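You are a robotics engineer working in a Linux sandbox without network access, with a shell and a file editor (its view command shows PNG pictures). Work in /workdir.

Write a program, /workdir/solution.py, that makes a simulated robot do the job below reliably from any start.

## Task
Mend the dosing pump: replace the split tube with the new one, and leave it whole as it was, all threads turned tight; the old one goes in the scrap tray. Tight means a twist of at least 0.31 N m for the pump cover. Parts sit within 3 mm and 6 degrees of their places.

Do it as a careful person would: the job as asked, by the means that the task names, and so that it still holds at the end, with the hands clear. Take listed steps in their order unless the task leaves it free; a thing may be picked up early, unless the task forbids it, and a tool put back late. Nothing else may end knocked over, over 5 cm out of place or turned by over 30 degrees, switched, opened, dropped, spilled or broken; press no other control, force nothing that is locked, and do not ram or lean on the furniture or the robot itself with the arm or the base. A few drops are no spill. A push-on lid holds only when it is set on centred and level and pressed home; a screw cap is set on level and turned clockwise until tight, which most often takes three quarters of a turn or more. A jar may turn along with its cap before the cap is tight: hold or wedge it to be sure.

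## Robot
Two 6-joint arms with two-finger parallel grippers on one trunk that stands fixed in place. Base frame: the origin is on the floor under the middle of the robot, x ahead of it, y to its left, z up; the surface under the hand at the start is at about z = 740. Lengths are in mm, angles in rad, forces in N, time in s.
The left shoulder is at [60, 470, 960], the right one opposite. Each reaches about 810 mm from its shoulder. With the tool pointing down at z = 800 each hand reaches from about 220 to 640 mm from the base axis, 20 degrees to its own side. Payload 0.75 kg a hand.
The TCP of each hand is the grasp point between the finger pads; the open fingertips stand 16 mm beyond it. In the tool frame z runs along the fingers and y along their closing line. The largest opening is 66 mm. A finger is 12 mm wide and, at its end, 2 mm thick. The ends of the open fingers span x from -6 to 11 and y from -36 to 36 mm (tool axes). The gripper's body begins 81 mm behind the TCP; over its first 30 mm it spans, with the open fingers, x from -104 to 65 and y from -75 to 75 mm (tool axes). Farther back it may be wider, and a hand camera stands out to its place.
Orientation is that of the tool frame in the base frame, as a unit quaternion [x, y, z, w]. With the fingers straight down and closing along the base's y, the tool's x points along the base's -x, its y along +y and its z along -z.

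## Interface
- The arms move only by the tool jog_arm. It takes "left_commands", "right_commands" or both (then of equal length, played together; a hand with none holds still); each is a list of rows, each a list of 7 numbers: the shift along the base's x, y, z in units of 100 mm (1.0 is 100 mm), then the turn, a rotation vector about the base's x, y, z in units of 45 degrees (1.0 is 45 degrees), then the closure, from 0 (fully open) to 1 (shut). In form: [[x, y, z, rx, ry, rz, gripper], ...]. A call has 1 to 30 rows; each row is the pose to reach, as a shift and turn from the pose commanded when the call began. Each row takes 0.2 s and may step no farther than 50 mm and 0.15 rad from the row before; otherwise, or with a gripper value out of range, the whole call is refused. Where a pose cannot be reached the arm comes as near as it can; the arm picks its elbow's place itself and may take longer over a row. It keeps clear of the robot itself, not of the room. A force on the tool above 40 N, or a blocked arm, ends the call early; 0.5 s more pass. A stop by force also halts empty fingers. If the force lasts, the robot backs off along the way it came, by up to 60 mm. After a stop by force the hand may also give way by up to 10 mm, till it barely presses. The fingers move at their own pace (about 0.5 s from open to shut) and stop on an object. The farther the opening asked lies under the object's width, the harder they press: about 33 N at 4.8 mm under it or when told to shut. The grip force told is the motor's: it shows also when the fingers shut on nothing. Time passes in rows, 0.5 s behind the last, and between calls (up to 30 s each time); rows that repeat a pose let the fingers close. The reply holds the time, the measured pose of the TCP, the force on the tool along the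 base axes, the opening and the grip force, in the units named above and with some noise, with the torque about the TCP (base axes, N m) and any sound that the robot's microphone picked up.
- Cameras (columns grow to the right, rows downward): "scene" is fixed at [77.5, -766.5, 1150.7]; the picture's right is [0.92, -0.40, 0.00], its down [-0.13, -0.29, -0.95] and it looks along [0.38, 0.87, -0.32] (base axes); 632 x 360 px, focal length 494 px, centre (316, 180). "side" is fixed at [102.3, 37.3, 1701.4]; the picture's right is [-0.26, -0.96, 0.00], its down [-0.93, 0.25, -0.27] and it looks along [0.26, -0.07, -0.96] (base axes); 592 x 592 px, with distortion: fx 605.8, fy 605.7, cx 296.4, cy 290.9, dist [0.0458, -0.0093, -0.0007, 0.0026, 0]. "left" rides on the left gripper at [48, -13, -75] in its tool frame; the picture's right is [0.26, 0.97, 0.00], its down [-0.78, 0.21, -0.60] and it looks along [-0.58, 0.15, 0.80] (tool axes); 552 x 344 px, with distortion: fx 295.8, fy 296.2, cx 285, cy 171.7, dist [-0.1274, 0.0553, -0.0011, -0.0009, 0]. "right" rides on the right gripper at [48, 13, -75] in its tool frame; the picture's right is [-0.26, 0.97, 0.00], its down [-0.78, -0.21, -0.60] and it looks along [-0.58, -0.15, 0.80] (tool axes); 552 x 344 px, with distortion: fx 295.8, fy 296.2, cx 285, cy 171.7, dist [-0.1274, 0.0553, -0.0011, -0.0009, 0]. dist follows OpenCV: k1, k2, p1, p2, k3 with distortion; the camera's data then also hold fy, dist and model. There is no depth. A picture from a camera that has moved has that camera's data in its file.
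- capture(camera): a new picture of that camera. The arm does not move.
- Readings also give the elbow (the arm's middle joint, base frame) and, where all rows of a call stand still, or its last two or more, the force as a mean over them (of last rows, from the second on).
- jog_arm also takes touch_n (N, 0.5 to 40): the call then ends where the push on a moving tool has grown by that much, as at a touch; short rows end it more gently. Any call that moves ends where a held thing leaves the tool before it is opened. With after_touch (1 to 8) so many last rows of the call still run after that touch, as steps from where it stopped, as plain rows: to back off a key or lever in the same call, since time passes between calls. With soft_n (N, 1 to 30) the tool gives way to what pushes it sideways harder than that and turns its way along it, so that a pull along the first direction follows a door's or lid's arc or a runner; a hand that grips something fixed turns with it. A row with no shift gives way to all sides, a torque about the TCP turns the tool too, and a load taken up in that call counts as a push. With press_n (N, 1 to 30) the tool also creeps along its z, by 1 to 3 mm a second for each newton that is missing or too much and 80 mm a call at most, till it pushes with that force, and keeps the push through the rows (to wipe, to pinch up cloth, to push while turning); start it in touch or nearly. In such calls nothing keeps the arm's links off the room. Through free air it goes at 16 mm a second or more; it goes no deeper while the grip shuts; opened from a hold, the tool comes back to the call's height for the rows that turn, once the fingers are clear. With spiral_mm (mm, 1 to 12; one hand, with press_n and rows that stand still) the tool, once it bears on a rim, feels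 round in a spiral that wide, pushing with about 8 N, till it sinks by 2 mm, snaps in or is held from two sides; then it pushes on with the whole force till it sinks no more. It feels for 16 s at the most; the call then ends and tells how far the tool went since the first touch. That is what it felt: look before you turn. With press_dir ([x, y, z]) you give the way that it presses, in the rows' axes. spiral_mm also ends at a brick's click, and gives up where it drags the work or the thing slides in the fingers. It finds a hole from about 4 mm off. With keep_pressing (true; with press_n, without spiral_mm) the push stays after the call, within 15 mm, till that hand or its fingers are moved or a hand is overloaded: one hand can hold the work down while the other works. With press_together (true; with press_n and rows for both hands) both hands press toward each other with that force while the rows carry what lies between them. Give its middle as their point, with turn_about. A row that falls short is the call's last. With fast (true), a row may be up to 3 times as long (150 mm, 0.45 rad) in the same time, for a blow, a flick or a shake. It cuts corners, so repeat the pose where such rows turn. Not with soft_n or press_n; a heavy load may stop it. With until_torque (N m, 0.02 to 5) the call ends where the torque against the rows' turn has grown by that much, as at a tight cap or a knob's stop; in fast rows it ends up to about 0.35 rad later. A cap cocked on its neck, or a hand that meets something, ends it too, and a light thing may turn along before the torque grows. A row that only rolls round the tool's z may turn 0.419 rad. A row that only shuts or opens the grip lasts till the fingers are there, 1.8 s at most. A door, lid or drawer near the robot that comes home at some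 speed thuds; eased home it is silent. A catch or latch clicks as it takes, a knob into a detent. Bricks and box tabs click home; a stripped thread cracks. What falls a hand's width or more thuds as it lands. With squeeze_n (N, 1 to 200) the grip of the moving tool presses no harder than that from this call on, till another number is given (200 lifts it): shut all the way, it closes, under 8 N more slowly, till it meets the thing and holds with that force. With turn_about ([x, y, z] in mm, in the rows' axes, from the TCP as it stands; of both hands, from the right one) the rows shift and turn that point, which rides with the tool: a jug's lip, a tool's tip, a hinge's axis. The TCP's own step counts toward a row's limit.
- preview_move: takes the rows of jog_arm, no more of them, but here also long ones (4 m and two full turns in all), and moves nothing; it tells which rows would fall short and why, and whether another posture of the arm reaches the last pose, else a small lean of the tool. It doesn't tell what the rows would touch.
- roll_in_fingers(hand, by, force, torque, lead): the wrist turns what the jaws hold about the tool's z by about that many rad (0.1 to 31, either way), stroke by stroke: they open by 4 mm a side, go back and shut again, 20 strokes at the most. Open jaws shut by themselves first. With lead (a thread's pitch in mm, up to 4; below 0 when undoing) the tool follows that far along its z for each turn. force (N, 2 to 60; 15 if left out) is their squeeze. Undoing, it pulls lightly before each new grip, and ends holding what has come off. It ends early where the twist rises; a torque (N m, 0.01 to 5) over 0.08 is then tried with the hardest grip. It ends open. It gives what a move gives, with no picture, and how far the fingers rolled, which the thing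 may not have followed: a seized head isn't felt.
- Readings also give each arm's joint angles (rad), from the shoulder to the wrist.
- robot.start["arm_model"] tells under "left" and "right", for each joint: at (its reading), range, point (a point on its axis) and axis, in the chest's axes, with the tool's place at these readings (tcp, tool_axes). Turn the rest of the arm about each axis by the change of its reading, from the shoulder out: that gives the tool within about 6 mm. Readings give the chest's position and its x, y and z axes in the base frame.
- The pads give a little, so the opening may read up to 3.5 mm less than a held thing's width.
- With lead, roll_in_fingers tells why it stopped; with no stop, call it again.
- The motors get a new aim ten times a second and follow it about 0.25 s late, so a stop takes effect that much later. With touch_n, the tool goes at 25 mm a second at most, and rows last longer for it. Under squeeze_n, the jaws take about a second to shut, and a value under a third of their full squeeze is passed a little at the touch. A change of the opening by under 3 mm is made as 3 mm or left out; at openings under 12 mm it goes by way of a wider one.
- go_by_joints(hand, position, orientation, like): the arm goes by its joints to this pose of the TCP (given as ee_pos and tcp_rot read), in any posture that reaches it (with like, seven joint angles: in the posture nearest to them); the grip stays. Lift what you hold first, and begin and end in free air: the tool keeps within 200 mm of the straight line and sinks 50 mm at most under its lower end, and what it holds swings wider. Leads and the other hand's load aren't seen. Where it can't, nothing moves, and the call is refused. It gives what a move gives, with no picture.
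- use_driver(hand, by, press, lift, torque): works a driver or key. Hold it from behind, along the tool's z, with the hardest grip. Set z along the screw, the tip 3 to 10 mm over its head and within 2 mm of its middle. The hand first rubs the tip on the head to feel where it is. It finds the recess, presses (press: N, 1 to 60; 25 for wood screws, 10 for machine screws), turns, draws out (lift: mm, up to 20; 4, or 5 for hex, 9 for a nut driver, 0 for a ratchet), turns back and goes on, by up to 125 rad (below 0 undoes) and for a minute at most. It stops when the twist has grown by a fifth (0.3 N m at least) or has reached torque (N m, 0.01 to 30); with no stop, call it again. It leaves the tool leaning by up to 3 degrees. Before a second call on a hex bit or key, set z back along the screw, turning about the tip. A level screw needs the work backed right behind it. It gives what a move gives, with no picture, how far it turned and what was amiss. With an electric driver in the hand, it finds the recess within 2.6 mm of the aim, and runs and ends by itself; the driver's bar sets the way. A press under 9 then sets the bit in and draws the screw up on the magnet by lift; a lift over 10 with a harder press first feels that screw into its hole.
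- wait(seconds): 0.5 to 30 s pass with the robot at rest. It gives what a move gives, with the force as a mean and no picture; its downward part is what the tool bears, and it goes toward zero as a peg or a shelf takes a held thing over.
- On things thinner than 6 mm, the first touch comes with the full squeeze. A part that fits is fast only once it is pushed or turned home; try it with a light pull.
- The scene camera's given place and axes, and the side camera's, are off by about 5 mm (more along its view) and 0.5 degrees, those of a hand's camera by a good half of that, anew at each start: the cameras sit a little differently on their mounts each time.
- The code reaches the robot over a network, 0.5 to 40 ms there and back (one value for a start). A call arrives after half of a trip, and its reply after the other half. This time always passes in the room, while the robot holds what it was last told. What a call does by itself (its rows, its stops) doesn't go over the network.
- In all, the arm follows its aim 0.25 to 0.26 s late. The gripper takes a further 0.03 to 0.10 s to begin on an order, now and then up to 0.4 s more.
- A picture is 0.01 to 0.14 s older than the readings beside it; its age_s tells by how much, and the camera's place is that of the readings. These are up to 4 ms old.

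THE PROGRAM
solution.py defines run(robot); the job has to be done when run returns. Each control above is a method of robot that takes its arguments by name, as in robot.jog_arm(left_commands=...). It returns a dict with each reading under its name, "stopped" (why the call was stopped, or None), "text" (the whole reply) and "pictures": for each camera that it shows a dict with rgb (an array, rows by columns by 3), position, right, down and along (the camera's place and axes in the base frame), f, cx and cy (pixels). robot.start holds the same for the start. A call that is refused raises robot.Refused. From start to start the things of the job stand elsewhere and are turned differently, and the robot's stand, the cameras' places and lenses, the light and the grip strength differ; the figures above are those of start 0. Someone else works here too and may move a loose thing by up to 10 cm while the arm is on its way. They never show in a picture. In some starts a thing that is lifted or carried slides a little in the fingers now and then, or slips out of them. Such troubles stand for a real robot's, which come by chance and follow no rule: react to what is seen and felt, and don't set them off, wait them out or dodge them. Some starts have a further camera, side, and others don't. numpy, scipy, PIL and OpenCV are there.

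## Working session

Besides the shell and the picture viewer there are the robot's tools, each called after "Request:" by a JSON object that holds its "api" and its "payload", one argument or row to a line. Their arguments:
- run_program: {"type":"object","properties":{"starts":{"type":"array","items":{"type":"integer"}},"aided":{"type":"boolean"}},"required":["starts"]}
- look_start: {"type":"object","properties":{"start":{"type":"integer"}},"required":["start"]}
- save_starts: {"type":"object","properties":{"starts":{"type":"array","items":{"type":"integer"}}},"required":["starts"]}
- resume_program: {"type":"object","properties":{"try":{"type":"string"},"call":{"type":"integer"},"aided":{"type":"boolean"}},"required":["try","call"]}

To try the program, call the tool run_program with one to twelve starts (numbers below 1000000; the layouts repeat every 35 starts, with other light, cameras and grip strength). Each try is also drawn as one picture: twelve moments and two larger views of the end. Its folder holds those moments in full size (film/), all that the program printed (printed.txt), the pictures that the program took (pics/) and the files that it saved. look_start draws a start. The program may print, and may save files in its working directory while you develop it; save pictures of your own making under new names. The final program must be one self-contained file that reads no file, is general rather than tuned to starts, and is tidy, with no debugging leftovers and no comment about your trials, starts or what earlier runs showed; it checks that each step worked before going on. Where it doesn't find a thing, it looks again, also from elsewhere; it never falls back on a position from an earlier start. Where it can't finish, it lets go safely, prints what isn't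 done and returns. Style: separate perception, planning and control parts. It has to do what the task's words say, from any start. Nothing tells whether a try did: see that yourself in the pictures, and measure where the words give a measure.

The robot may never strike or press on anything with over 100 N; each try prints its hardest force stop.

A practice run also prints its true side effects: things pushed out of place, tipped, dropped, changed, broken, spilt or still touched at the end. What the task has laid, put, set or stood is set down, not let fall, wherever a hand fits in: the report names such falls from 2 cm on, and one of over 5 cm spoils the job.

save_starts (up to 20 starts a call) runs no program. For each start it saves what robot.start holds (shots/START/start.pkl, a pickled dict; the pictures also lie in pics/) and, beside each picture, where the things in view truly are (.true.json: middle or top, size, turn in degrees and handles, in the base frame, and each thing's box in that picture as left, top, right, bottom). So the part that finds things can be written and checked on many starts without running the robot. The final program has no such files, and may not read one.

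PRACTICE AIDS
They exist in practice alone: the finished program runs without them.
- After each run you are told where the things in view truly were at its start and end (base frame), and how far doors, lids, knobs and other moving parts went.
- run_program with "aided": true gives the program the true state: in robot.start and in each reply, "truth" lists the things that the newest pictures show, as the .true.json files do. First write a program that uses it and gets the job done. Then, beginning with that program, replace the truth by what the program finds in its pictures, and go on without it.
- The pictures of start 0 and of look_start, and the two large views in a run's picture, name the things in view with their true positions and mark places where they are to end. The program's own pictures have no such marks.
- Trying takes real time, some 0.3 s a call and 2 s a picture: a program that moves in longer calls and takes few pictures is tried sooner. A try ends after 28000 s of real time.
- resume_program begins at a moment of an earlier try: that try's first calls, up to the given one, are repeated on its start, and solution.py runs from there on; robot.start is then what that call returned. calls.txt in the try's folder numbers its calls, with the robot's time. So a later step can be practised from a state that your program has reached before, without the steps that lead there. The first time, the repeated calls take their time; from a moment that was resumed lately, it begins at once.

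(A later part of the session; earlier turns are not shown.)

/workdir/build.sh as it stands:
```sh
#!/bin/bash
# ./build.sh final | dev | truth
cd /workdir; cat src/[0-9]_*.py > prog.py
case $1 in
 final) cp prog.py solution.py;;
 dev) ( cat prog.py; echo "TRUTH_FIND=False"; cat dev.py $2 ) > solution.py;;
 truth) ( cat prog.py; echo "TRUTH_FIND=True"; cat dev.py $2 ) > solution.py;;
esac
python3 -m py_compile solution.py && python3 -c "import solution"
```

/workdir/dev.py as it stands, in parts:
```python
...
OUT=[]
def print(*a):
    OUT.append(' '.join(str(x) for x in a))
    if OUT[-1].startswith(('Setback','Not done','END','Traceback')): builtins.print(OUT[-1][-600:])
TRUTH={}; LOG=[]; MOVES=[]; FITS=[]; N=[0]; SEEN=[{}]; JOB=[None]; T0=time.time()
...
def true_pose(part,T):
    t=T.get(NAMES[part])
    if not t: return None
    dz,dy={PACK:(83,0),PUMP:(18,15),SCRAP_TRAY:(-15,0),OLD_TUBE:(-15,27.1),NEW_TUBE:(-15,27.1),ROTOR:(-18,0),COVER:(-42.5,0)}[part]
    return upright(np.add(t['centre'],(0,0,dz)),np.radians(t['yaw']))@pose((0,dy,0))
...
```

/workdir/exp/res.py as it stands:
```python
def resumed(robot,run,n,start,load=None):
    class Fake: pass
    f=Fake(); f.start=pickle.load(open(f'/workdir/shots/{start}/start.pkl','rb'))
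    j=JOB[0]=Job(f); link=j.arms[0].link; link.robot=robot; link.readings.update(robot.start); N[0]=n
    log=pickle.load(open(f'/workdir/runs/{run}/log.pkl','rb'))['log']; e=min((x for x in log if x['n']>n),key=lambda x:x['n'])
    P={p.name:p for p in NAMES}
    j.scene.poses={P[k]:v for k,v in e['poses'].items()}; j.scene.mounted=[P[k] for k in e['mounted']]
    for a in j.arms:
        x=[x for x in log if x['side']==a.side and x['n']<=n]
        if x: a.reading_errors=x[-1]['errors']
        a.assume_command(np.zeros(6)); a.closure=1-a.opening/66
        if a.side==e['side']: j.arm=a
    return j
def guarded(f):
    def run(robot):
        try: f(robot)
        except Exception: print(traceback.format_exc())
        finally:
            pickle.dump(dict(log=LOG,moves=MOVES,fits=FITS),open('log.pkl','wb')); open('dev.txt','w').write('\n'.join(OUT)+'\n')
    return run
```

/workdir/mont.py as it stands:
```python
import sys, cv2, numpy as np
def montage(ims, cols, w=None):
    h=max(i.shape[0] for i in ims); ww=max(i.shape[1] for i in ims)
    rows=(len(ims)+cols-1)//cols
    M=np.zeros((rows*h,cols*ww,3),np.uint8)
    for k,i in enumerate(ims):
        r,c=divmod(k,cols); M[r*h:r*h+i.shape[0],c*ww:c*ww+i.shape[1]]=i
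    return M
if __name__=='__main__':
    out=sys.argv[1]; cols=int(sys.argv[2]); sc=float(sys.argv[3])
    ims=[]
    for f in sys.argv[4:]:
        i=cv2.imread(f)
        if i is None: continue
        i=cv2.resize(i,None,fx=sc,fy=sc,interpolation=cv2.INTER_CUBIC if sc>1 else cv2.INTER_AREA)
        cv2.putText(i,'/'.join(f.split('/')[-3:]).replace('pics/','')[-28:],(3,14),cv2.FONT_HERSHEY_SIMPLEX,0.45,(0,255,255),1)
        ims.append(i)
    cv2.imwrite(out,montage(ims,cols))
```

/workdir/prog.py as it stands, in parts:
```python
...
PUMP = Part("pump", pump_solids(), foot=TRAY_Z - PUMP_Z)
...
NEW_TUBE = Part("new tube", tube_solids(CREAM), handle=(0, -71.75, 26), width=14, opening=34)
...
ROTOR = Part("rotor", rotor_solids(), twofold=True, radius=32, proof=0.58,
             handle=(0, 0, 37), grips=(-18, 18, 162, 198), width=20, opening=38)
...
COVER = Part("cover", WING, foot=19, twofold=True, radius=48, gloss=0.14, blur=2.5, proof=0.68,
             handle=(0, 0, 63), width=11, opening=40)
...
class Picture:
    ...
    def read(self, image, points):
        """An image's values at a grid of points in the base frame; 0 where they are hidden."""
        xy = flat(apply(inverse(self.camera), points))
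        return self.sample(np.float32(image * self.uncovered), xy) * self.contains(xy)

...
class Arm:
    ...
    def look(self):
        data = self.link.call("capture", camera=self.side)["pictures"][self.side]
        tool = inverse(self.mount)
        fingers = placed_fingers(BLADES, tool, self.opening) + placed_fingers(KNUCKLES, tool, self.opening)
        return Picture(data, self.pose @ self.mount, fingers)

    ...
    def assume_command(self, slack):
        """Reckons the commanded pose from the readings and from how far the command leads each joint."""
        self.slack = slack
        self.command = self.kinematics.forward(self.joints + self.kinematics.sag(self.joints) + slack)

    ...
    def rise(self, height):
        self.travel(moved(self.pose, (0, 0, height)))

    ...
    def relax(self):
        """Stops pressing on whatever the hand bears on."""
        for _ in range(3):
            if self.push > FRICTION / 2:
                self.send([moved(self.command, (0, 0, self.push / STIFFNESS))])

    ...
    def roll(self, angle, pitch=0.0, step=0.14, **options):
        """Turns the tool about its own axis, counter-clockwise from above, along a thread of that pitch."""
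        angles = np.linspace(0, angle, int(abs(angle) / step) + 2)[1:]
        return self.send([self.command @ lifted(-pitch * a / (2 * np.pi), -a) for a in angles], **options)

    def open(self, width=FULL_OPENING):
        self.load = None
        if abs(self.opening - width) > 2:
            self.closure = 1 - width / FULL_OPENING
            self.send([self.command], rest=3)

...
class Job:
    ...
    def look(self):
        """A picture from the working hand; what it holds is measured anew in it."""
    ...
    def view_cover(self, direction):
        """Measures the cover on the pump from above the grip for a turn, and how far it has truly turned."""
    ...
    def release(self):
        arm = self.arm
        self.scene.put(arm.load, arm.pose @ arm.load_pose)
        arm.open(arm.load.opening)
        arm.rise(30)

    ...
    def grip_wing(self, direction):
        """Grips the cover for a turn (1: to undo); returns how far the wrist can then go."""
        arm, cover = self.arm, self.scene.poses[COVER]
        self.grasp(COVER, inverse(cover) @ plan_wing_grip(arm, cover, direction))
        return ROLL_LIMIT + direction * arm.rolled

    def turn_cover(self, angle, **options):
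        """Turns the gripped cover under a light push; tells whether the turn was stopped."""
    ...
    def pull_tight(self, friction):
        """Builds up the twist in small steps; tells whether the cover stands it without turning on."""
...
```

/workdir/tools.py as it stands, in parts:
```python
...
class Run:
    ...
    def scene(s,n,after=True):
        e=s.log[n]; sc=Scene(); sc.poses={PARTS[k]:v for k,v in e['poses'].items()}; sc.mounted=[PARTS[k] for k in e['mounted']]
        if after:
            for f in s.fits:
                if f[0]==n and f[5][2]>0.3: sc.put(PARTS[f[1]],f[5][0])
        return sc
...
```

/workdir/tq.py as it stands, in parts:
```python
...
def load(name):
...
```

View /workdir/runs/054_start158/film.png

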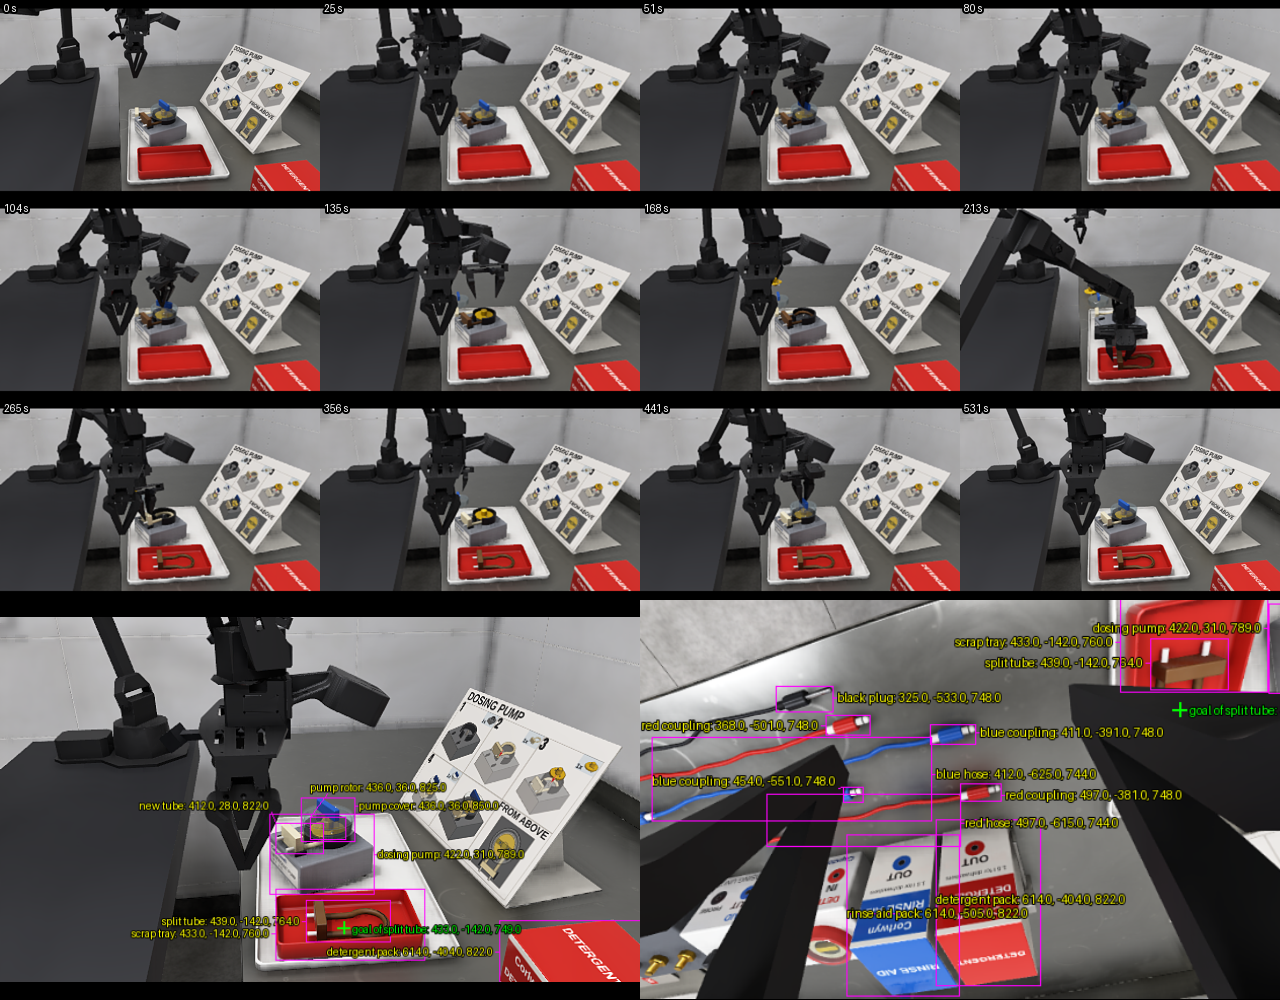

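```bash
cd /workdir && cat mm.py; ls runs/054_start158/pics | tail -n 22 | tr '\n' ' '; echo; ls runs/054_start159/pics | grep png | tail -n 18 | tr '\n' ' '; echo; grep -n -i "stop\|force" runs/054_start160/calls.txt | head; tail -n 3 runs/054_start160/calls.txt
```

```text
import sys,cv2
from mont import montage
cols=int(sys.argv[1]); s=float(sys.argv[2]); d=sys.argv[3]; import glob
ims=[]
for n in sys.argv[4:]:
    f=glob.glob(f'runs/{d}/pics/{int(n):03d}_*.png')[0]; im=cv2.resize(cv2.imread(f),None,fx=s,fy=s,interpolation=cv2.INTER_CUBIC)
    cv2.putText(im,n,(3,14),cv2.FONT_HERSHEY_SIMPLEX,0.5,(0,255,255),1); ims.append(im)
cv2.imwrite('v/a.png',montage(ims,cols))
370_left.json 370_left.png 372_left.json 372_left.png 377_left.json 377_left.png 383_left.json 383_left.png 385_left.json 385_left.png 387_left.json 387_left.png 393_left.json 393_left.png 396_left.json 396_left.png 403_left.json 403_left.png 422_left.json 422_left.png 427_left.json 427_left.png 
309_left.png 314_left.png 317_left.png 319_left.png 327_left.png 330_left.png 333_left.png 338_left.png 339_left.png 343_left.png 346_left.png 352_left.png 354_left.png 360_left.png 363_left.png 369_left.png 389_left.png 394_left.png 
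294 425.8 s jog_arm
295 427.1 s jog_arm
296 431.4 s jog_arm
```

```bash
cd /workdir && ls runs/054_start158/pics | grep png | tail -n 26 | tr '\n' ' '; echo; tail -n 3 runs/054_start158/calls.txt; python3 mm.py 4 0.6 054_start159 314 317 319 327 330 333 338 339 343 346 352 354 360 363 369 389
```

```text
308_left.png 314_left.png 318_left.png 320_left.png 326_left.png 331_left.png 335_left.png 342_left.png 343_left.png 347_left.png 350_left.png 356_left.png 361_left.png 363_left.png 368_left.png 370_left.png 372_left.png 377_left.png 383_left.png 385_left.png 387_left.png 393_left.png 396_left.png 403_left.png 422_left.png 427_left.png 
395 526.8 s jog_arm
396 528.1 s jog_arm
397 531.4 s jog_arm
```

View /workdir/v/a.png

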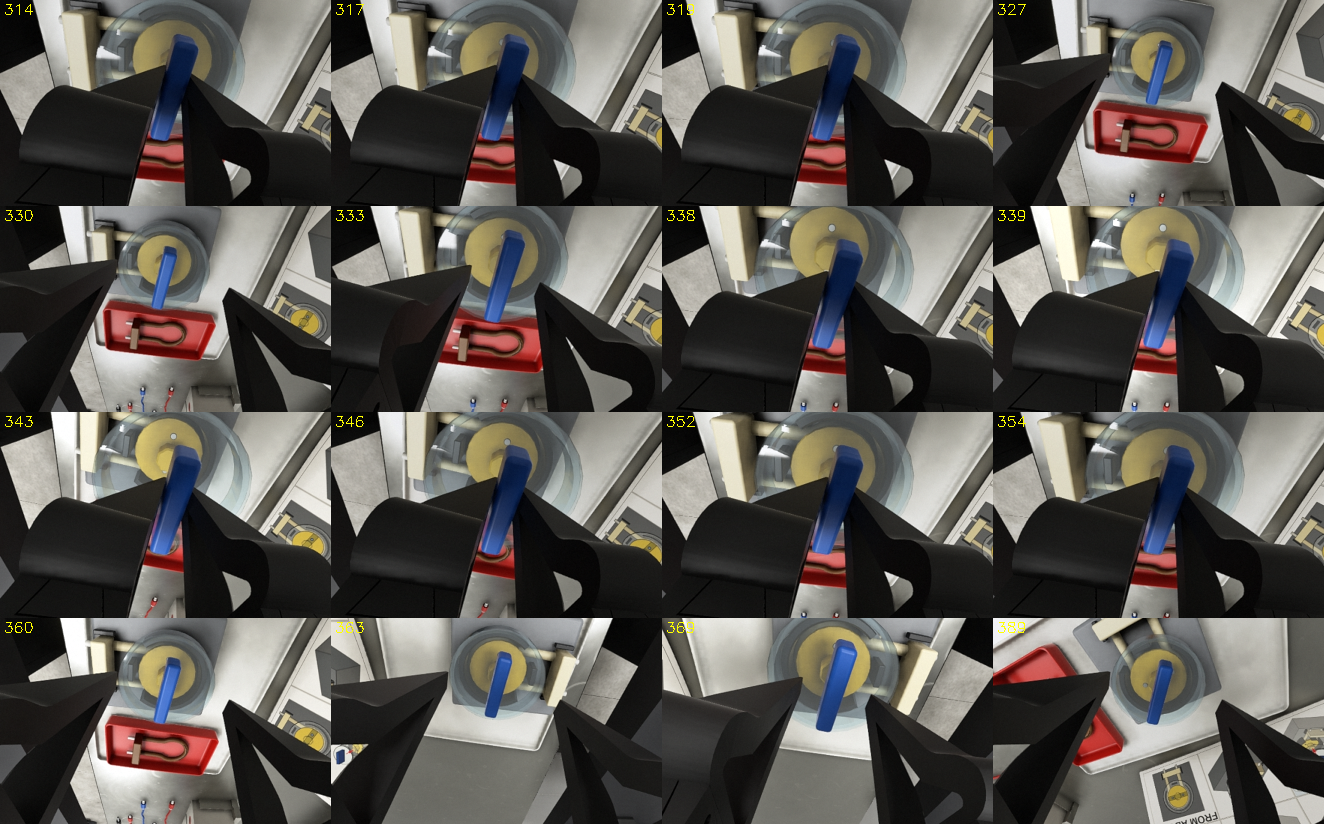

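Request:
{"api": "run_program", "payload": {
  "starts": [164,165,166,167,168,169,170,171,172,173,174,175]
}}

```text
start 164: the program ran to its end; ended at 453 s after 298 calls; force stops 0; side effects: none; picture: runs/055_start164/film.png
truly, at the start (base frame, mm): dosing pump middle [394.0, 79.0, 789.0], turned -97.0 degrees; new tube middle [446.0, 244.0, 760.0], turned 63.0 degrees; pump rotor middle [409.0, 77.0, 825.0], turned -97.0 degrees; pump cover middle [409.0, 77.0, 849.0], turned -97.0 degrees; split tube middle [382.0, 80.0, 822.0], turned -97.0 degrees; scrap tray top [410.0, -72.0, 749.0], turned -91.0 degrees; scrap tray middle [410.0, -72.0, 760.0], turned -91.0 degrees; service tray middle [422.0, 76.0, 748.0], turned -91.0 degrees; blue coupling middle [361.0, -341.0, 748.0], turned 0.0 degrees; red coupling middle [447.0, -331.0, 748.0], turned 0.0 degrees; pump leaflet middle [703.0, 124.0, 873.0], turned -93.0 degrees; detergent pack middle [564.0, -355.0, 822.0], turned -90.0 degrees
truly, at the end (base frame, mm): dosing pump middle [395.0, 78.0, 789.0], turned -97.0 degrees; new tube middle [385.0, 79.0, 822.0], turned -97.0 degrees; pump rotor middle [410.0, 76.0, 825.0], turned -95.0 degrees; pump cover middle [410.0, 76.0, 850.0], turned -93.0 degrees; split tube middle [407.0, -74.0, 764.0], turned -91.0 degrees; scrap tray top [411.0, -73.0, 749.0], turned -91.0 degrees; blue coupling middle [361.0, -341.0, 748.0], turned 0.0 degrees; red coupling middle [318.0, -451.0, 748.0], turned 0.0 degrees; black plug middle [275.0, -483.0, 748.0], turned 180.0 degrees; red coupling middle [447.0, -331.0, 748.0], turned 0.0 degrees; blue coupling middle [404.0, -501.0, 748.0], turned 0.0 degrees; detergent pack middle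 [564.0, -355.0, 822.0], turned -90.0 degrees; rinse aid pack middle [564.0, -456.0, 822.0], turned -90.0 degrees; blue hose middle [362.0, -575.0, 744.0]; red hose middle [447.0, -565.0, 744.0]; scrap tray middle [411.0, -73.0, 760.0], turned -91.0 degrees
Done: find the parts.
Done: take the cover off.
Done: take the rotor out.
Done: put the split tube in the scrap tray.
Setback: the new tube is not where it was.
Done: fit the new tube.
Done: fit the rotor.
Done: screw the cover on tight.

start 165: the program ran to its end; ended at 443 s after 299 calls; force stops 0; side effects: none; picture: runs/055_start165/film.png
truly, at the start (base frame, mm): dosing pump middle [392.0, -18.0, 789.0], turned -99.0 degrees; new tube middle [337.0, 109.0, 760.0], turned -88.0 degrees; pump rotor middle [407.0, -21.0, 825.0], turned -99.0 degrees; pump cover middle [407.0, -21.0, 849.0], turned -99.0 degrees; split tube middle [380.0, -16.0, 822.0], turned -99.0 degrees; scrap tray top [406.0, -197.0, 749.0], turned -88.0 degrees; scrap tray middle [406.0, -197.0, 760.0], turned -88.0 degrees; service tray middle [411.0, -49.0, 748.0], turned -88.0 degrees; blue coupling middle [361.0, -391.0, 748.0], turned 0.0 degrees; red coupling middle [447.0, -381.0, 748.0], turned 0.0 degrees; detergent pack middle [564.0, -404.0, 822.0], turned -90.0 degrees; pump leaflet middle [720.0, -34.0, 873.0], turned -89.0 degrees; red coupling middle [318.0, -501.0, 748.0], turned 0.0 degrees
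truly, at the end (base frame, mm): dosing pump middle [392.0, -20.0, 789.0], turned -101.0 degrees; new tube middle [382.0, -17.0, 822.0], turned -102.0 degrees; pump rotor middle [406.0, -22.0, 825.0], turned -102.0 degrees; pump cover middle [406.0, -22.0, 849.0], turned -108.0 degrees; split tube middle [404.0, -198.0, 764.0], turned -88.0 degrees; scrap tray top [407.0, -197.0, 749.0], turned -88.0 degrees; blue coupling middle [361.0, -391.0, 748.0], turned 0.0 degrees; red coupling middle [447.0, -381.0, 748.0], turned 0.0 degrees; red coupling middle [318.0, -501.0, 748.0], turned 0.0 degrees; scrap tray middle [407.0, -197.0, 760.0], turned -88.0 degrees; detergent pack middle [564.0, -404.0, 822.0], turned -90.0 degrees; black plug middle [275.0, -533.0, 748.0], turned 180.0 degrees; blue coupling middle [404.0, -551.0, 748.0], turned 0.0 degrees; rinse aid pack middle [564.0, -505.0, 822.0], turned -90.0 degrees; blue hose middle [362.0, -625.0, 744.0]; red hose middle [447.0, -615.0, 744.0]
Done: find the parts.
Done: take the cover off.
Done: take the rotor out.
Done: put the split tube in the scrap tray.
Done: fit the new tube.
Done: fit the rotor.
Done: screw the cover on tight.

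start 166: the program ran to its end; ended at 447 s after 311 calls; force stops 1, the hardest at 40 N; side effects: none; picture: runs/055_start166/film.png
truly, at the start (base frame, mm): dosing pump middle [369.0, 68.0, 789.0], turned -79.0 degrees; new tube middle [353.0, 235.0, 760.0], turned -87.0 degrees; pump rotor middle [384.0, 71.0, 825.0], turned -79.0 degrees; pump cover middle [384.0, 71.0, 849.0], turned -79.0 degrees; split tube middle [357.0, 66.0, 822.0], turned -79.0 degrees; scrap tray top [400.0, -92.0, 749.0], turned -87.0 degrees; scrap tray middle [400.0, -92.0, 760.0], turned -87.0 degrees; service tray middle [402.0, 56.0, 748.0], turned -87.0 degrees; blue coupling middle [361.0, -341.0, 748.0], turned 0.0 degrees; red coupling middle [447.0, -331.0, 748.0], turned 0.0 degrees; pump leaflet middle [691.0, 158.0, 873.0], turned -85.0 degrees; detergent pack middle [564.0, -355.0, 822.0], turned -90.0 degrees
truly, at the end (base frame, mm): dosing pump middle [370.0, 67.0, 789.0], turned -79.0 degrees; new tube middle [360.0, 64.0, 822.0], turned -78.0 degrees; pump rotor middle [385.0, 70.0, 825.0], turned -80.0 degrees; pump cover middle [385.0, 70.0, 850.0], turned -78.0 degrees; split tube middle [401.0, -96.0, 764.0], turned -87.0 degrees; scrap tray top [401.0, -94.0, 749.0], turned -87.0 degrees; blue coupling middle [361.0, -341.0, 748.0], turned 0.0 degrees; red coupling middle [318.0, -451.0, 748.0], turned 0.0 degrees; black plug middle [275.0, -483.0, 748.0], turned 180.0 degrees; red coupling middle [447.0, -331.0, 748.0], turned 0.0 degrees; detergent pack middle [564.0, -355.0, 822.0], turned -90.0 degrees; blue coupling middle [404.0, -501.0, 748.0], turned 0.0 degrees; rinse aid pack middle [564.0, -456.0, 822.0],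 turned -90.0 degrees; blue hose middle [362.0, -575.0, 744.0]; red hose middle [447.0, -565.0, 744.0]; scrap tray middle [401.0, -94.0, 760.0], turned -87.0 degrees
Done: find the parts.
Done: take the cover off.
Done: take the rotor out.
Done: put the split tube in the scrap tray.
Done: fit the new tube.
Done: fit the rotor.
Done: screw the cover on tight.

start 167: the program ran to its end; ended at 461 s after 323 calls; force stops 0; side effects: none; picture: runs/055_start167/film.png
truly, at the start (base frame, mm): dosing pump middle [437.0, 87.0, 789.0], turned -87.0 degrees; new tube middle [422.0, 260.0, 760.0], turned -104.0 degrees; pump rotor middle [452.0, 88.0, 825.0], turned -87.0 degrees; pump cover middle [452.0, 88.0, 849.0], turned -87.0 degrees; split tube middle [424.0, 86.0, 822.0], turned -87.0 degrees; scrap tray top [395.0, -55.0, 749.0], turned -90.0 degrees; scrap tray middle [395.0, -55.0, 760.0], turned -90.0 degrees; service tray middle [406.0, 93.0, 748.0], turned -90.0 degrees; blue coupling middle [361.0, -341.0, 748.0], turned 0.0 degrees; red coupling middle [447.0, -331.0, 748.0], turned 0.0 degrees; detergent pack middle [564.0, -355.0, 822.0], turned -90.0 degrees; red coupling middle [318.0, -451.0, 748.0], turned 0.0 degrees
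truly, at the end (base frame, mm): dosing pump middle [439.0, 86.0, 789.0], turned -86.0 degrees; new tube middle [428.0, 85.0, 822.0], turned -86.0 degrees; pump rotor middle [453.0, 87.0, 825.0], turned -85.0 degrees; pump cover middle [454.0, 86.0, 850.0], turned -87.0 degrees; split tube middle [395.0, -52.0, 764.0], turned -91.0 degrees; scrap tray top [397.0, -56.0, 749.0], turned -90.0 degrees; blue coupling middle [361.0, -341.0, 748.0], turned 0.0 degrees; red coupling middle [318.0, -451.0, 748.0], turned 0.0 degrees; red coupling middle [447.0, -331.0, 748.0], turned 0.0 degrees; black plug middle [275.0, -483.0, 748.0], turned 180.0 degrees; detergent pack middle [564.0, -355.0, 822.0], turned -90.0 degrees; blue coupling middle [404.0, -501.0, 748.0], turned 0.0 degrees; rinse aid pack middle [564.0, -456.0, 822.0], turned -90.0 degrees; blue hose middle [362.0, -575.0, 744.0]; red hose middle [447.0, -565.0, 744.0]; service tray middle [407.0, 92.0, 748.0], turned -90.0 degrees
Done: find the parts.
Done: take the cover off.
Done: take the rotor out.
Done: put the split tube in the scrap tray.
Done: fit the new tube.
Done: fit the rotor.
Done: screw the cover on tight.

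start 168: the program ran to its end; ended at 505 s after 323 calls; force stops 0; side effects: none; picture: runs/055_start168/film.png
truly, at the start (base frame, mm): dosing pump middle [472.0, 53.0, 789.0], turned -107.0 degrees; new tube middle [445.0, 208.0, 760.0], turned -93.0 degrees; pump rotor middle [486.0, 49.0, 825.0], turned -107.0 degrees; pump cover middle [486.0, 49.0, 849.0], turned -107.0 degrees; split tube middle [460.0, 57.0, 822.0], turned -107.0 degrees; scrap tray top [487.0, -102.0, 749.0], turned -93.0 degrees; scrap tray middle [487.0, -102.0, 760.0], turned -93.0 degrees; blue coupling middle [461.0, -341.0, 748.0], turned 0.0 degrees; service tray middle [504.0, 45.0, 748.0], turned -93.0 degrees; red coupling middle [547.0, -331.0, 748.0], turned 0.0 degrees; red coupling middle [418.0, -451.0, 748.0], turned 0.0 degrees
truly, at the end (base frame, mm): dosing pump middle [474.0, 50.0, 789.0], turned -107.0 degrees; new tube middle [464.0, 54.0, 822.0], turned -107.0 degrees; pump rotor middle [488.0, 46.0, 825.0], turned -105.0 degrees; pump cover middle [488.0, 46.0, 850.0], turned -26.0 degrees; split tube middle [489.0, -102.0, 764.0], turned -93.0 degrees; scrap tray top [488.0, -104.0, 749.0], turned -93.0 degrees; red coupling middle [418.0, -451.0, 748.0], turned 0.0 degrees; blue coupling middle [461.0, -341.0, 748.0], turned 0.0 degrees; black plug middle [375.0, -483.0, 748.0], turned -180.0 degrees; red coupling middle [547.0, -331.0, 748.0], turned 0.0 degrees; blue coupling middle [504.0, -501.0, 748.0], turned 0.0 degrees; blue hose middle [462.0, -575.0, 744.0]; scrap tray middle [488.0, -104.0, 760.0], turned -93.0 degrees; detergent pack middle [665.0, -354.0, 822.0], turned -90.0 degrees; rinse aid pack middle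 [665.0, -455.0, 822.0], turned -90.0 degrees; red hose middle [547.0, -565.0, 744.0]
Done: find the parts.
Done: take the cover off.
Done: take the rotor out.
Done: put the split tube in the scrap tray.
Done: fit the new tube.
Done: fit the rotor.
Done: screw the cover on tight.

start 169: the program ran to its end; ended at 476 s after 324 calls; force stops 0; side effects: none; picture: runs/055_start169/film.png
truly, at the start (base frame, mm): dosing pump middle [470.0, 42.0, 789.0], turned -90.0 degrees; new tube middle [451.0, 172.0, 760.0], turned -89.0 degrees; pump rotor middle [485.0, 42.0, 825.0], turned -90.0 degrees; pump cover middle [485.0, 42.0, 849.0], turned -90.0 degrees; split tube middle [458.0, 42.0, 822.0], turned -90.0 degrees; scrap tray top [512.0, -135.0, 749.0], turned -89.0 degrees; scrap tray middle [512.0, -135.0, 760.0], turned -89.0 degrees; service tray middle [520.0, 13.0, 748.0], turned -89.0 degrees; blue coupling middle [461.0, -391.0, 748.0], turned 0.0 degrees; red coupling middle [547.0, -381.0, 748.0], turned 0.0 degrees
truly, at the end (base frame, mm): dosing pump middle [472.0, 40.0, 789.0], turned -90.0 degrees; new tube middle [462.0, 40.0, 822.0], turned -90.0 degrees; pump rotor middle [488.0, 41.0, 825.0], turned -87.0 degrees; pump cover middle [487.0, 40.0, 850.0], turned -82.0 degrees; split tube middle [513.0, -139.0, 764.0], turned -90.0 degrees; scrap tray top [514.0, -137.0, 749.0], turned -89.0 degrees; blue coupling middle [461.0, -391.0, 748.0], turned 0.0 degrees; red coupling middle [418.0, -501.0, 748.0], turned 0.0 degrees; black plug middle [375.0, -533.0, 748.0], turned 180.0 degrees; red coupling middle [547.0, -381.0, 748.0], turned 0.0 degrees; blue coupling middle [504.0, -551.0, 748.0], turned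 0.0 degrees; scrap tray middle [514.0, -137.0, 760.0], turned -89.0 degrees; detergent pack middle [664.0, -404.0, 822.0], turned -90.0 degrees; blue hose middle [462.0, -625.0, 744.0]
Done: find the parts.
Done: take the cover off.
Done: take the rotor out.
Done: put the split tube in the scrap tray.
Done: fit the new tube.
Done: fit the rotor.
Done: screw the cover on tight.

start 170: the program ran to its end; ended at 501 s after 355 calls; force stops 0; side effects: none; picture: runs/055_start170/film.png
truly, at the start (base frame, mm): dosing pump middle [428.0, -54.0, 789.0], turned -92.0 degrees; new tube middle [383.0, 75.0, 760.0], turned -89.0 degrees; pump rotor middle [443.0, -54.0, 825.0], turned -92.0 degrees; pump cover middle [443.0, -54.0, 849.0], turned -92.0 degrees; split tube middle [415.0, -53.0, 822.0], turned -92.0 degrees; scrap tray top [448.0, -231.0, 749.0], turned -89.0 degrees; service tray middle [454.0, -83.0, 748.0], turned -89.0 degrees; scrap tray middle [448.0, -231.0, 760.0], turned -89.0 degrees
truly, at the end (base frame, mm): dosing pump middle [426.0, -60.0, 789.0], turned -94.0 degrees; new tube middle [415.0, -60.0, 822.0], turned -93.0 degrees; pump rotor middle [440.0, -61.0, 825.0], turned -95.0 degrees; pump cover middle [441.0, -61.0, 850.0], turned -94.0 degrees; split tube middle [447.0, -231.0, 764.0], turned -89.0 degrees; scrap tray top [448.0, -231.0, 749.0], turned -89.0 degrees; blue coupling middle [411.0, -441.0, 748.0], turned 0.0 degrees; scrap tray middle [448.0, -231.0, 760.0], turned -89.0 degrees; red coupling middle [497.0, -431.0, 748.0], turned 0.0 degrees; red coupling middle [368.0, -551.0, 748.0], turned 0.0 degrees; black plug middle [325.0, -583.0, 748.0], turned -180.0 degrees; detergent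 pack middle [615.0, -454.0, 822.0], turned -90.0 degrees; blue coupling middle [454.0, -601.0, 748.0], turned 0.0 degrees; service tray middle [455.0, -83.0, 748.0], turned -89.0 degrees; rinse aid pack middle [615.0, -555.0, 822.0], turned -90.0 degrees
Done: find the parts.
Done: take the cover off.
Done: take the rotor out.
Done: put the split tube in the scrap tray.
Done: fit the new tube.
Done: fit the rotor.
Setback: the cover does not sit in its place.
Done: screw the cover on tight.

start 171: the program ran to its end; ended at 450 s after 305 calls; force stops 0; side effects: none; picture: runs/055_start171/film.png
truly, at the start (base frame, mm): dosing pump middle [409.0, 32.0, 789.0], turned -100.0 degrees; new tube middle [349.0, 175.0, 760.0], turned -93.0 degrees; pump rotor middle [424.0, 30.0, 825.0], turned -100.0 degrees; pump cover middle [424.0, 30.0, 849.0], turned -100.0 degrees; split tube middle [397.0, 35.0, 822.0], turned -100.0 degrees; scrap tray top [389.0, -135.0, 749.0], turned -93.0 degrees; scrap tray middle [389.0, -135.0, 760.0], turned -93.0 degrees; service tray middle [407.0, 12.0, 748.0], turned -93.0 degrees; blue coupling middle [361.0, -391.0, 748.0], turned 0.0 degrees; red coupling middle [447.0, -381.0, 748.0], turned 0.0 degrees; detergent pack middle [564.0, -404.0, 822.0], turned -90.0 degrees; pump leaflet middle [715.0, 55.0, 873.0], turned -89.0 degrees
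truly, at the end (base frame, mm): dosing pump middle [410.0, 31.0, 789.0], turned -100.0 degrees; new tube middle [400.0, 33.0, 822.0], turned -100.0 degrees; pump rotor middle [425.0, 29.0, 825.0], turned -97.0 degrees; pump cover middle [425.0, 28.0, 850.0], turned -100.0 degrees; split tube middle [389.0, -140.0, 764.0], turned -94.0 degrees; scrap tray top [390.0, -136.0, 749.0], turned -93.0 degrees; blue coupling middle [361.0, -391.0, 748.0], turned 0.0 degrees; red coupling middle [318.0, -501.0, 748.0], turned 0.0 degrees; red coupling middle [447.0, -381.0, 748.0], turned 0.0 degrees; black plug middle [275.0, -533.0, 748.0], turned 180.0 degrees; detergent pack middle [564.0, -404.0, 822.0], turned -90.0 degrees; blue coupling middle [404.0, -551.0, 748.0], turned 0.0 degrees; scrap tray middle [390.0, -136.0, 760.0], turned -93.0 degrees; rinse aid pack middle [564.0, -505.0, 822.0], turned -90.0 degrees; blue hose middle [362.0, -625.0, 744.0]; red hose middle [447.0, -615.0, 744.0]
Done: find the parts.
Done: take the cover off.
Done: take the rotor out.
Done: put the split tube in the scrap tray.
Done: fit the new tube.
Done: fit the rotor.
Done: screw the cover on tight.

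start 172: the program ran to its end; ended at 526 s after 374 calls; force stops 0; side effects: none; picture: runs/055_start172/film.png
truly, at the start (base frame, mm): dosing pump middle [418.0, 6.0, 789.0], turned -89.0 degrees; new tube middle [328.0, 132.0, 760.0], turned -87.0 degrees; pump rotor middle [433.0, 6.0, 825.0], turned -89.0 degrees; pump cover middle [433.0, 6.0, 849.0], turned -89.0 degrees; split tube middle [406.0, 6.0, 822.0], turned -89.0 degrees; scrap tray top [403.0, -172.0, 749.0], turned -87.0 degrees; scrap tray middle [403.0, -172.0, 760.0], turned -87.0 degrees; service tray middle [404.0, -23.0, 748.0], turned -87.0 degrees
truly, at the end (base frame, mm): dosing pump middle [420.0, 4.0, 789.0], turned -89.0 degrees; new tube middle [410.0, 3.0, 822.0], turned -89.0 degrees; pump rotor middle [435.0, 4.0, 825.0], turned -90.0 degrees; pump cover middle [435.0, 4.0, 850.0], turned -88.0 degrees; split tube middle [406.0, -174.0, 764.0], turned -88.0 degrees; scrap tray top [404.0, -173.0, 749.0], turned -87.0 degrees; blue coupling middle [361.0, -491.0, 748.0], turned 0.0 degrees; scrap tray middle [404.0, -173.0, 760.0], turned -87.0 degrees; red coupling middle [447.0, -481.0, 748.0], turned 0.0 degrees; detergent pack middle [564.0, -505.0, 822.0], turned -90.0 degrees; red coupling middle [318.0, -601.0, 748.0], turned 0.0 degrees; black plug middle [275.0, -633.0, 748.0], turned 180.0 degrees; rinse aid pack middle [564.0, -606.0, 822.0], turned -90.0 degrees; blue coupling middle [404.0, -651.0, 748.0], turned 0.0 degrees; service tray middle [405.0, -25.0, 748.0], turned -87.0 degrees
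Done: find the parts.
Done: take the cover off.
Done: take the rotor out.
Done: put the split tube in the scrap tray.
Setback: the new tube is not where it was.
Done: fit the new tube.
Done: fit the rotor.
Done: screw the cover on tight.

start 173: the program ran to its end; ended at 434 s after 301 calls; force stops 0; side effects: none; picture: runs/055_start173/film.png
truly, at the start (base frame, mm): dosing pump middle [395.0, 121.0, 789.0], turned -80.0 degrees; new tube middle [334.0, 271.0, 760.0], turned -91.0 degrees; pump rotor middle [410.0, 124.0, 825.0], turned -80.0 degrees; pump cover middle [410.0, 124.0, 849.0], turned -80.0 degrees; split tube middle [383.0, 119.0, 822.0], turned -80.0 degrees; scrap tray top [388.0, -38.0, 749.0], turned -91.0 degrees; scrap tray middle [388.0, -38.0, 760.0], turned -91.0 degrees; service tray middle [400.0, 110.0, 748.0], turned -91.0 degrees; blue coupling middle [361.0, -341.0, 748.0], turned 0.0 degrees; red coupling middle [447.0, -331.0, 748.0], turned 0.0 degrees; detergent pack middle [565.0, -354.0, 822.0], turned -90.0 degrees; pump leaflet middle [711.0, 88.0, 873.0], turned -99.0 degrees
truly, at the end (base frame, mm): dosing pump middle [396.0, 120.0, 789.0], turned -80.0 degrees; new tube middle [386.0, 118.0, 822.0], turned -80.0 degrees; pump rotor middle [411.0, 122.0, 825.0], turned -79.0 degrees; pump cover middle [411.0, 122.0, 850.0], turned -75.0 degrees; split tube middle [389.0, -37.0, 764.0], turned -91.0 degrees; scrap tray top [389.0, -39.0, 749.0], turned -91.0 degrees; blue coupling middle [361.0, -341.0, 748.0], turned 0.0 degrees; red coupling middle [318.0, -451.0, 748.0], turned 0.0 degrees; black plug middle [275.0, -483.0, 748.0], turned -180.0 degrees; red coupling middle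 [447.0, -331.0, 748.0], turned 0.0 degrees; detergent pack middle [565.0, -354.0, 822.0], turned -90.0 degrees; blue coupling middle [404.0, -501.0, 748.0], turned 0.0 degrees; rinse aid pack middle [565.0, -455.0, 822.0], turned -90.0 degrees; blue hose middle [362.0, -575.0, 744.0]; service tray middle [401.0, 109.0, 748.0], turned -91.0 degrees; red hose middle [447.0, -565.0, 744.0]
Done: find the parts.
Done: take the cover off.
Done: take the rotor out.
Done: put the split tube in the scrap tray.
Done: fit the new tube.
Done: fit the rotor.
Done: screw the cover on tight.

start 174: the program ran to its end; ended at 531 s after 348 calls; force stops 0; side effects: none; picture: runs/055_start174/film.png
truly, at the start (base frame, mm): dosing pump middle [422.0, -14.0, 789.0], turned -95.0 degrees; new tube middle [340.0, 153.0, 760.0], turned -92.0 degrees; pump rotor middle [437.0, -16.0, 825.0], turned -95.0 degrees; pump cover middle [437.0, -16.0, 849.0], turned -95.0 degrees; split tube middle [409.0, -13.0, 822.0], turned -95.0 degrees; scrap tray top [389.0, -157.0, 749.0], turned -92.0 degrees; scrap tray middle [389.0, -157.0, 760.0], turned -92.0 degrees; service tray middle [403.0, -9.0, 748.0], turned -92.0 degrees; blue coupling middle [361.0, -391.0, 748.0], turned 0.0 degrees; red coupling middle [447.0, -381.0, 748.0], turned 0.0 degrees; detergent pack middle [564.0, -404.0, 822.0], turned -90.0 degrees
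truly, at the end (base frame, mm): dosing pump middle [423.0, -13.0, 789.0], turned -95.0 degrees; new tube middle [412.0, -12.0, 822.0], turned -95.0 degrees; pump rotor middle [438.0, -14.0, 825.0], turned -98.0 degrees; pump cover middle [438.0, -14.0, 850.0], turned 69.0 degrees; split tube middle [389.0, -157.0, 764.0], turned -92.0 degrees; scrap tray top [390.0, -156.0, 749.0], turned -92.0 degrees; blue coupling middle [361.0, -391.0, 748.0], turned 0.0 degrees; red coupling middle [447.0, -381.0, 748.0], turned 0.0 degrees; red coupling middle [318.0, -501.0, 748.0], turned 0.0 degrees; detergent pack middle [564.0, -404.0, 822.0], turned -90.0 degrees; black plug middle [275.0, -533.0, 748.0], turned 180.0 degrees; scrap tray middle [390.0, -156.0, 760.0], turned -92.0 degrees; blue coupling middle [404.0, -551.0, 748.0], turned 0.0 degrees; rinse aid pack middle [564.0, -505.0, 822.0], turned -90.0 degrees; blue hose middle [362.0, -625.0, 744.0]; red hose middle [447.0, -615.0, 744.0]
Done: find the parts.
Done: take the cover off.
Done: take the rotor out.
Done: put the split tube in the scrap tray.
Setback: the new tube is not where it was.
Done: fit the new tube.
Done: fit the rotor.
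Done: screw the cover on tight.

start 175: the program ran to its end; ended at 603 s after 404 calls; force stops 0; side effects: none; picture: runs/055_start175/film.png
truly, at the start (base frame, mm): dosing pump middle [355.0, -15.0, 789.0], turned -91.0 degrees; new tube middle [329.0, 113.0, 760.0], turned -88.0 degrees; pump rotor middle [370.0, -15.0, 825.0], turned -91.0 degrees; pump cover middle [370.0, -15.0, 849.0], turned -91.0 degrees; split tube middle [342.0, -14.0, 822.0], turned -91.0 degrees; scrap tray top [397.0, -193.0, 749.0], turned -88.0 degrees; service tray middle [402.0, -45.0, 748.0], turned -88.0 degrees; scrap tray middle [397.0, -193.0, 760.0], turned -88.0 degrees
truly, at the end (base frame, mm): dosing pump middle [358.0, -17.0, 789.0], turned -97.0 degrees; new tube middle [348.0, -16.0, 822.0], turned -98.0 degrees; pump rotor middle [373.0, -19.0, 825.0], turned -97.0 degrees; pump cover middle [373.0, -19.0, 849.0], turned -105.0 degrees; split tube middle [397.0, -197.0, 764.0], turned -89.0 degrees; scrap tray top [398.0, -192.0, 749.0], turned -88.0 degrees; blue coupling middle [361.0, -491.0, 748.0], turned 0.0 degrees; scrap tray middle [398.0, -192.0, 760.0], turned -88.0 degrees; red coupling middle [447.0, -481.0, 748.0], turned 0.0 degrees; detergent pack middle [565.0, -504.0, 822.0], turned -90.0 degrees; red coupling middle [318.0, -601.0, 748.0], turned 0.0 degrees; black plug middle [275.0, -633.0, 748.0], turned -180.0 degrees; rinse aid pack middle [565.0, -605.0, 822.0], turned -90.0 degrees; blue coupling middle [404.0, -651.0, 748.0], turned 0.0 degrees; service tray middle [403.0, -44.0, 748.0], turned -88.0 degrees
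Done: find the parts.
Setback: there is no place for the cover.
Done: take the cover off.
Done: take the rotor out.
Done: put the split tube in the scrap tray.
Done: fit the new tube.
Setback: the rotor is not where it was.
Done: fit the rotor.
Done: screw the cover on tight.
```

```bash
cd /workdir && cmp solution.py final_v2.py && echo same && ls runs/055_start168/pics | grep png | tail -n 16 | tr '\n' ' '; echo; tail -n 48 runs/055_start168/calls.txt | awk '{printf "%s:%s:%s ", $1,$2,substr($4,1,3)} END{print ""}'; python3 mm.py 4 0.6 055_start168 $(ls runs/055_start168/pics | grep png | tail -n 12 | cut -c1-3 | sed 's/^0*//')
```

```text
same
259_left.png 261_left.png 265_left.png 268_left.png 277_left.png 280_left.png 286_left.png 289_left.png 291_left.png 297_left.png 299_left.png 305_left.png 324_left.png 330_left.png 347_left.png 351_left.png 
276:415.8:jog 277:418.1:jog 278:419.5:jog 279:421.4:jog 280:422.5:jog 281:428.2:jog 282:429.4:jog 283:429.4:cap 284:431.8:jog 285:433.3:jog 286:434.7:jog 287:435.8:jog 288:435.8:cap 289:436.9:jog 290:438.1:jog 291:439.2:jog 292:440.3:jog 293:442.0:jog 294:442.9:jog 295:449.9:jog 296:453.4:jog 297:454.3:jog 298:456.6:jog 299:458.1:jog 300:460.0:jog 301:461.1:jog 302:466.9:jog 303:468.0:jog 304:468.0:cap 305:469.2:jog 306:470.8:jog 307:472.1:jog 308:472.1:cap 309:473.5:jog 310:474.6:jog 311:475.7:jog 312:476.8:jog 313:478.5:jog 314:479.5:jog 315:485.4:jog 316:489.5:jog 317:490.6:jog 318:491.7:jog 319:494.1:jog 320:495.4:jog 321:496.9:jog 322:502.6:jog 323:504.7:jog 
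```

View /workdir/v/a.png

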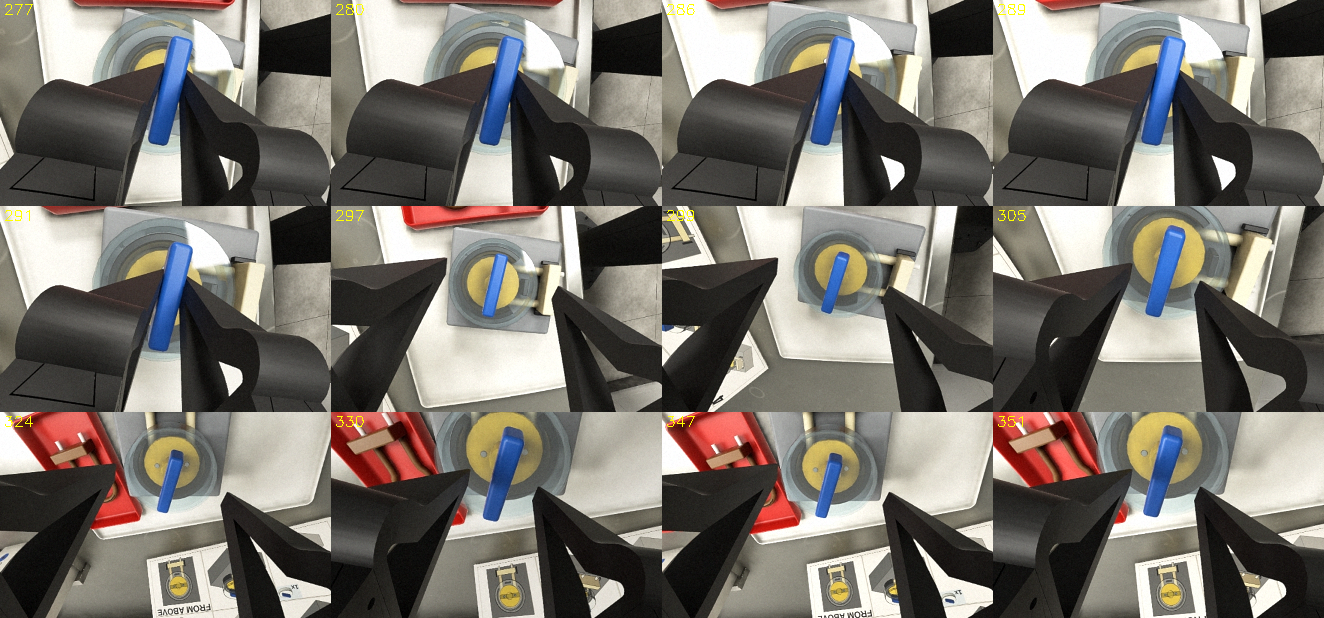

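```bash
cd /workdir && cat > exp/x6.py <<'E'
exec(open('/workdir/exp/res.py').read())
@guarded
def run(robot):
    class Fake: pass
    f=Fake(); f.start=pickle.load(open('/workdir/shots/168/start.pkl','rb'))
    j=JOB[0]=Job(f); link=j.arms[0].link; link.robot=robot; link.readings.update(robot.start); N[0]=318
    for a in j.arms: a.assume_command(np.zeros(6)); a.closure=1-a.opening/66
    a=j.arm=min(j.arms,key=lambda a:a.opening)
    print('at resume',a.side,'rolled',a.rolled,'twist',a.twist,'joints',a.joints,robot.start.get('stopped'))
    a.open(40); a.rise(70); a.open(); a.look()
    print({k:v['centre'] for k,v in TRUTH.items() if 'pump' in k or 'tube' in k}, TRUTH['pump cover'])
    for p in (PUMP,NEW_TUBE,ROTOR,COVER): j.scene.poses[p]=true_pose(p,TRUTH)
    j.scene.mounted=[NEW_TUBE,ROTOR,COVER]
    j.view_cover(-1)
    a.roll(-0.1,rest=2); fr=a.twist
    room=j.grip_wing(-1); r0=a.rolled
    st=j.turn_cover(-room,step=0.08,until_torque=0.3)
    print('friction',fr,'room',np.degrees(room),'turned on by',np.degrees(a.rolled-r0),st)
    print('tight',j.pull_tight(np.clip(fr,0.05,0.3)),np.degrees(a.rolled-r0))
    a.relax(); j.release()
    builtins.print('\n'.join(l[:260] for l in OUT if not l.startswith('   ')))
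E
./build.sh dev exp/x6.py
```

```text
(no output)
```

Request:
{"api": "save_starts", "payload": {
  "starts": [168]
}}

```text
shots/168: start.pkl, pics/000_scene.true.json, pics/000_right.true.json, pics/000_left.true.json, pics/000_side.true.json
```

Request:
{"api": "resume_program", "payload": {
  "try": "055_start168",
  "call": 318,
  "aided": true
}}

```text
start 168: the program ran to its end; ended at 525 s after 23 calls; force stops 0; side effects: none; picture: runs/057_start168/film.png
truly, at the start (base frame, mm): dosing pump middle [472.0, 53.0, 789.0], turned -107.0 degrees; new tube middle [445.0, 208.0, 760.0], turned -93.0 degrees; pump rotor middle [486.0, 49.0, 825.0], turned -107.0 degrees; pump cover middle [486.0, 49.0, 849.0], turned -107.0 degrees; split tube middle [460.0, 57.0, 822.0], turned -107.0 degrees; scrap tray top [487.0, -102.0, 749.0], turned -93.0 degrees; scrap tray middle [487.0, -102.0, 760.0], turned -93.0 degrees; blue coupling middle [461.0, -341.0, 748.0], turned 0.0 degrees; service tray middle [504.0, 45.0, 748.0], turned -93.0 degrees; red coupling middle [547.0, -331.0, 748.0], turned 0.0 degrees; red coupling middle [418.0, -451.0, 748.0], turned 0.0 degrees
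truly, at the end (base frame, mm): dosing pump middle [474.0, 50.0, 789.0], turned -107.0 degrees; new tube middle [464.0, 54.0, 822.0], turned -107.0 degrees; pump rotor middle [488.0, 46.0, 825.0], turned -106.0 degrees; pump cover middle [488.0, 46.0, 850.0], turned -30.0 degrees; split tube middle [489.0, -102.0, 764.0], turned -93.0 degrees; scrap tray top [488.0, -104.0, 749.0], turned -93.0 degrees; service tray middle [506.0, 44.0, 748.0], turned -93.0 degrees; scrap tray middle [488.0, -104.0, 760.0], turned -93.0 degrees; red coupling middle [418.0, -451.0, 748.0], turned 0.0 degrees; blue coupling middle [461.0, -341.0, 748.0], turned 0.0 degrees; black plug middle [375.0, -483.0, 748.0], turned -180.0 degrees; pump leaflet middle [827.0, 102.0, 873.0], turned -86.0 degrees; red coupling middle [547.0, -331.0, 748.0], turned 0.0 degrees; blue coupling middle [504.0, -501.0, 748.0], turned 0.0 degrees; blue hose middle [462.0, -575.0, 744.0]; detergent pack middle [665.0, -354.0, 822.0], turned -90.0 degrees
at resume left rolled 2.845 twist 0.58499147205786 joints [ 0.76  1.09  0.41  0.04  1.62 -2.85] None
{'dosing pump': [474.0, 50.0, 789.0], 'new tube': [464.0, 54.0, 822.0], 'pump rotor': [488.0, 46.0, 825.0], 'pump cover': [488.0, 46.0, 850.0], 'split tube': [489.0, -102.0, 764.0], 'pump leaflet': [827.0, 102.0, 873.0]} {'name': 'pump cover', 'centre': [488.0
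[326] roll l (474.4 59.9 937.3|-2.5 -4.8 -31.3) s591 F 10 -10 -1 M -0.1 -0.01 0.1 tw0.11 w 66.0
[331] close_on l (500.6 50.8 869.9|-3.9 -4.0 -25.1) s598 F 11 -10 8 M 0.28 0.17 -0.03 tw-0.04 w 10.9
[333] STOP stopped in row 3 (left hand): the torque grew by the amount asked; the commanded pose is now the measured one
[333] roll l (500.6 50.7 869.9|-4.0 -4.1 -27.9) s598 F 3 -1 2 M 0.15 -0.06 -0.5 tw-0.51 w 11.2
friction 0.10746297093019211 room 187.41449478729228 turned on by 2.8647889756541156 True
[334] roll l (500.7 50.6 870.0|-4.0 -4.1 -27.9) s598 F -7 7 -1 M 0.07 -0.26 -0.04 tw-0.06 w 10.9
[335] roll l (500.7 50.5 870.0|-3.9 -4.0 -28.4) s598 F -14 13 -4 M -0.15 -0.19 0.2 tw0.20 w 10.9
[336] roll l (500.6 50.7 869.9|-3.9 -4.1 -29.2) s598 F 12 -13 6 M 0.36 0.27 0.4 tw0.39 w 10.9
[337] roll l (500.5 50.6 869.9|-3.9 -4.1 -29.9) s598 F 12 -13 5 M 0.37 0.27 0.53 tw0.52 w 10.9
[338] roll l (500.6 50.6 869.9|-3.9 -4.1 -30.5) s598 F 6 -8 4 M 0.16 0.25 0.7 tw0.70 w 11.2
tight True 5.385803274229739
```

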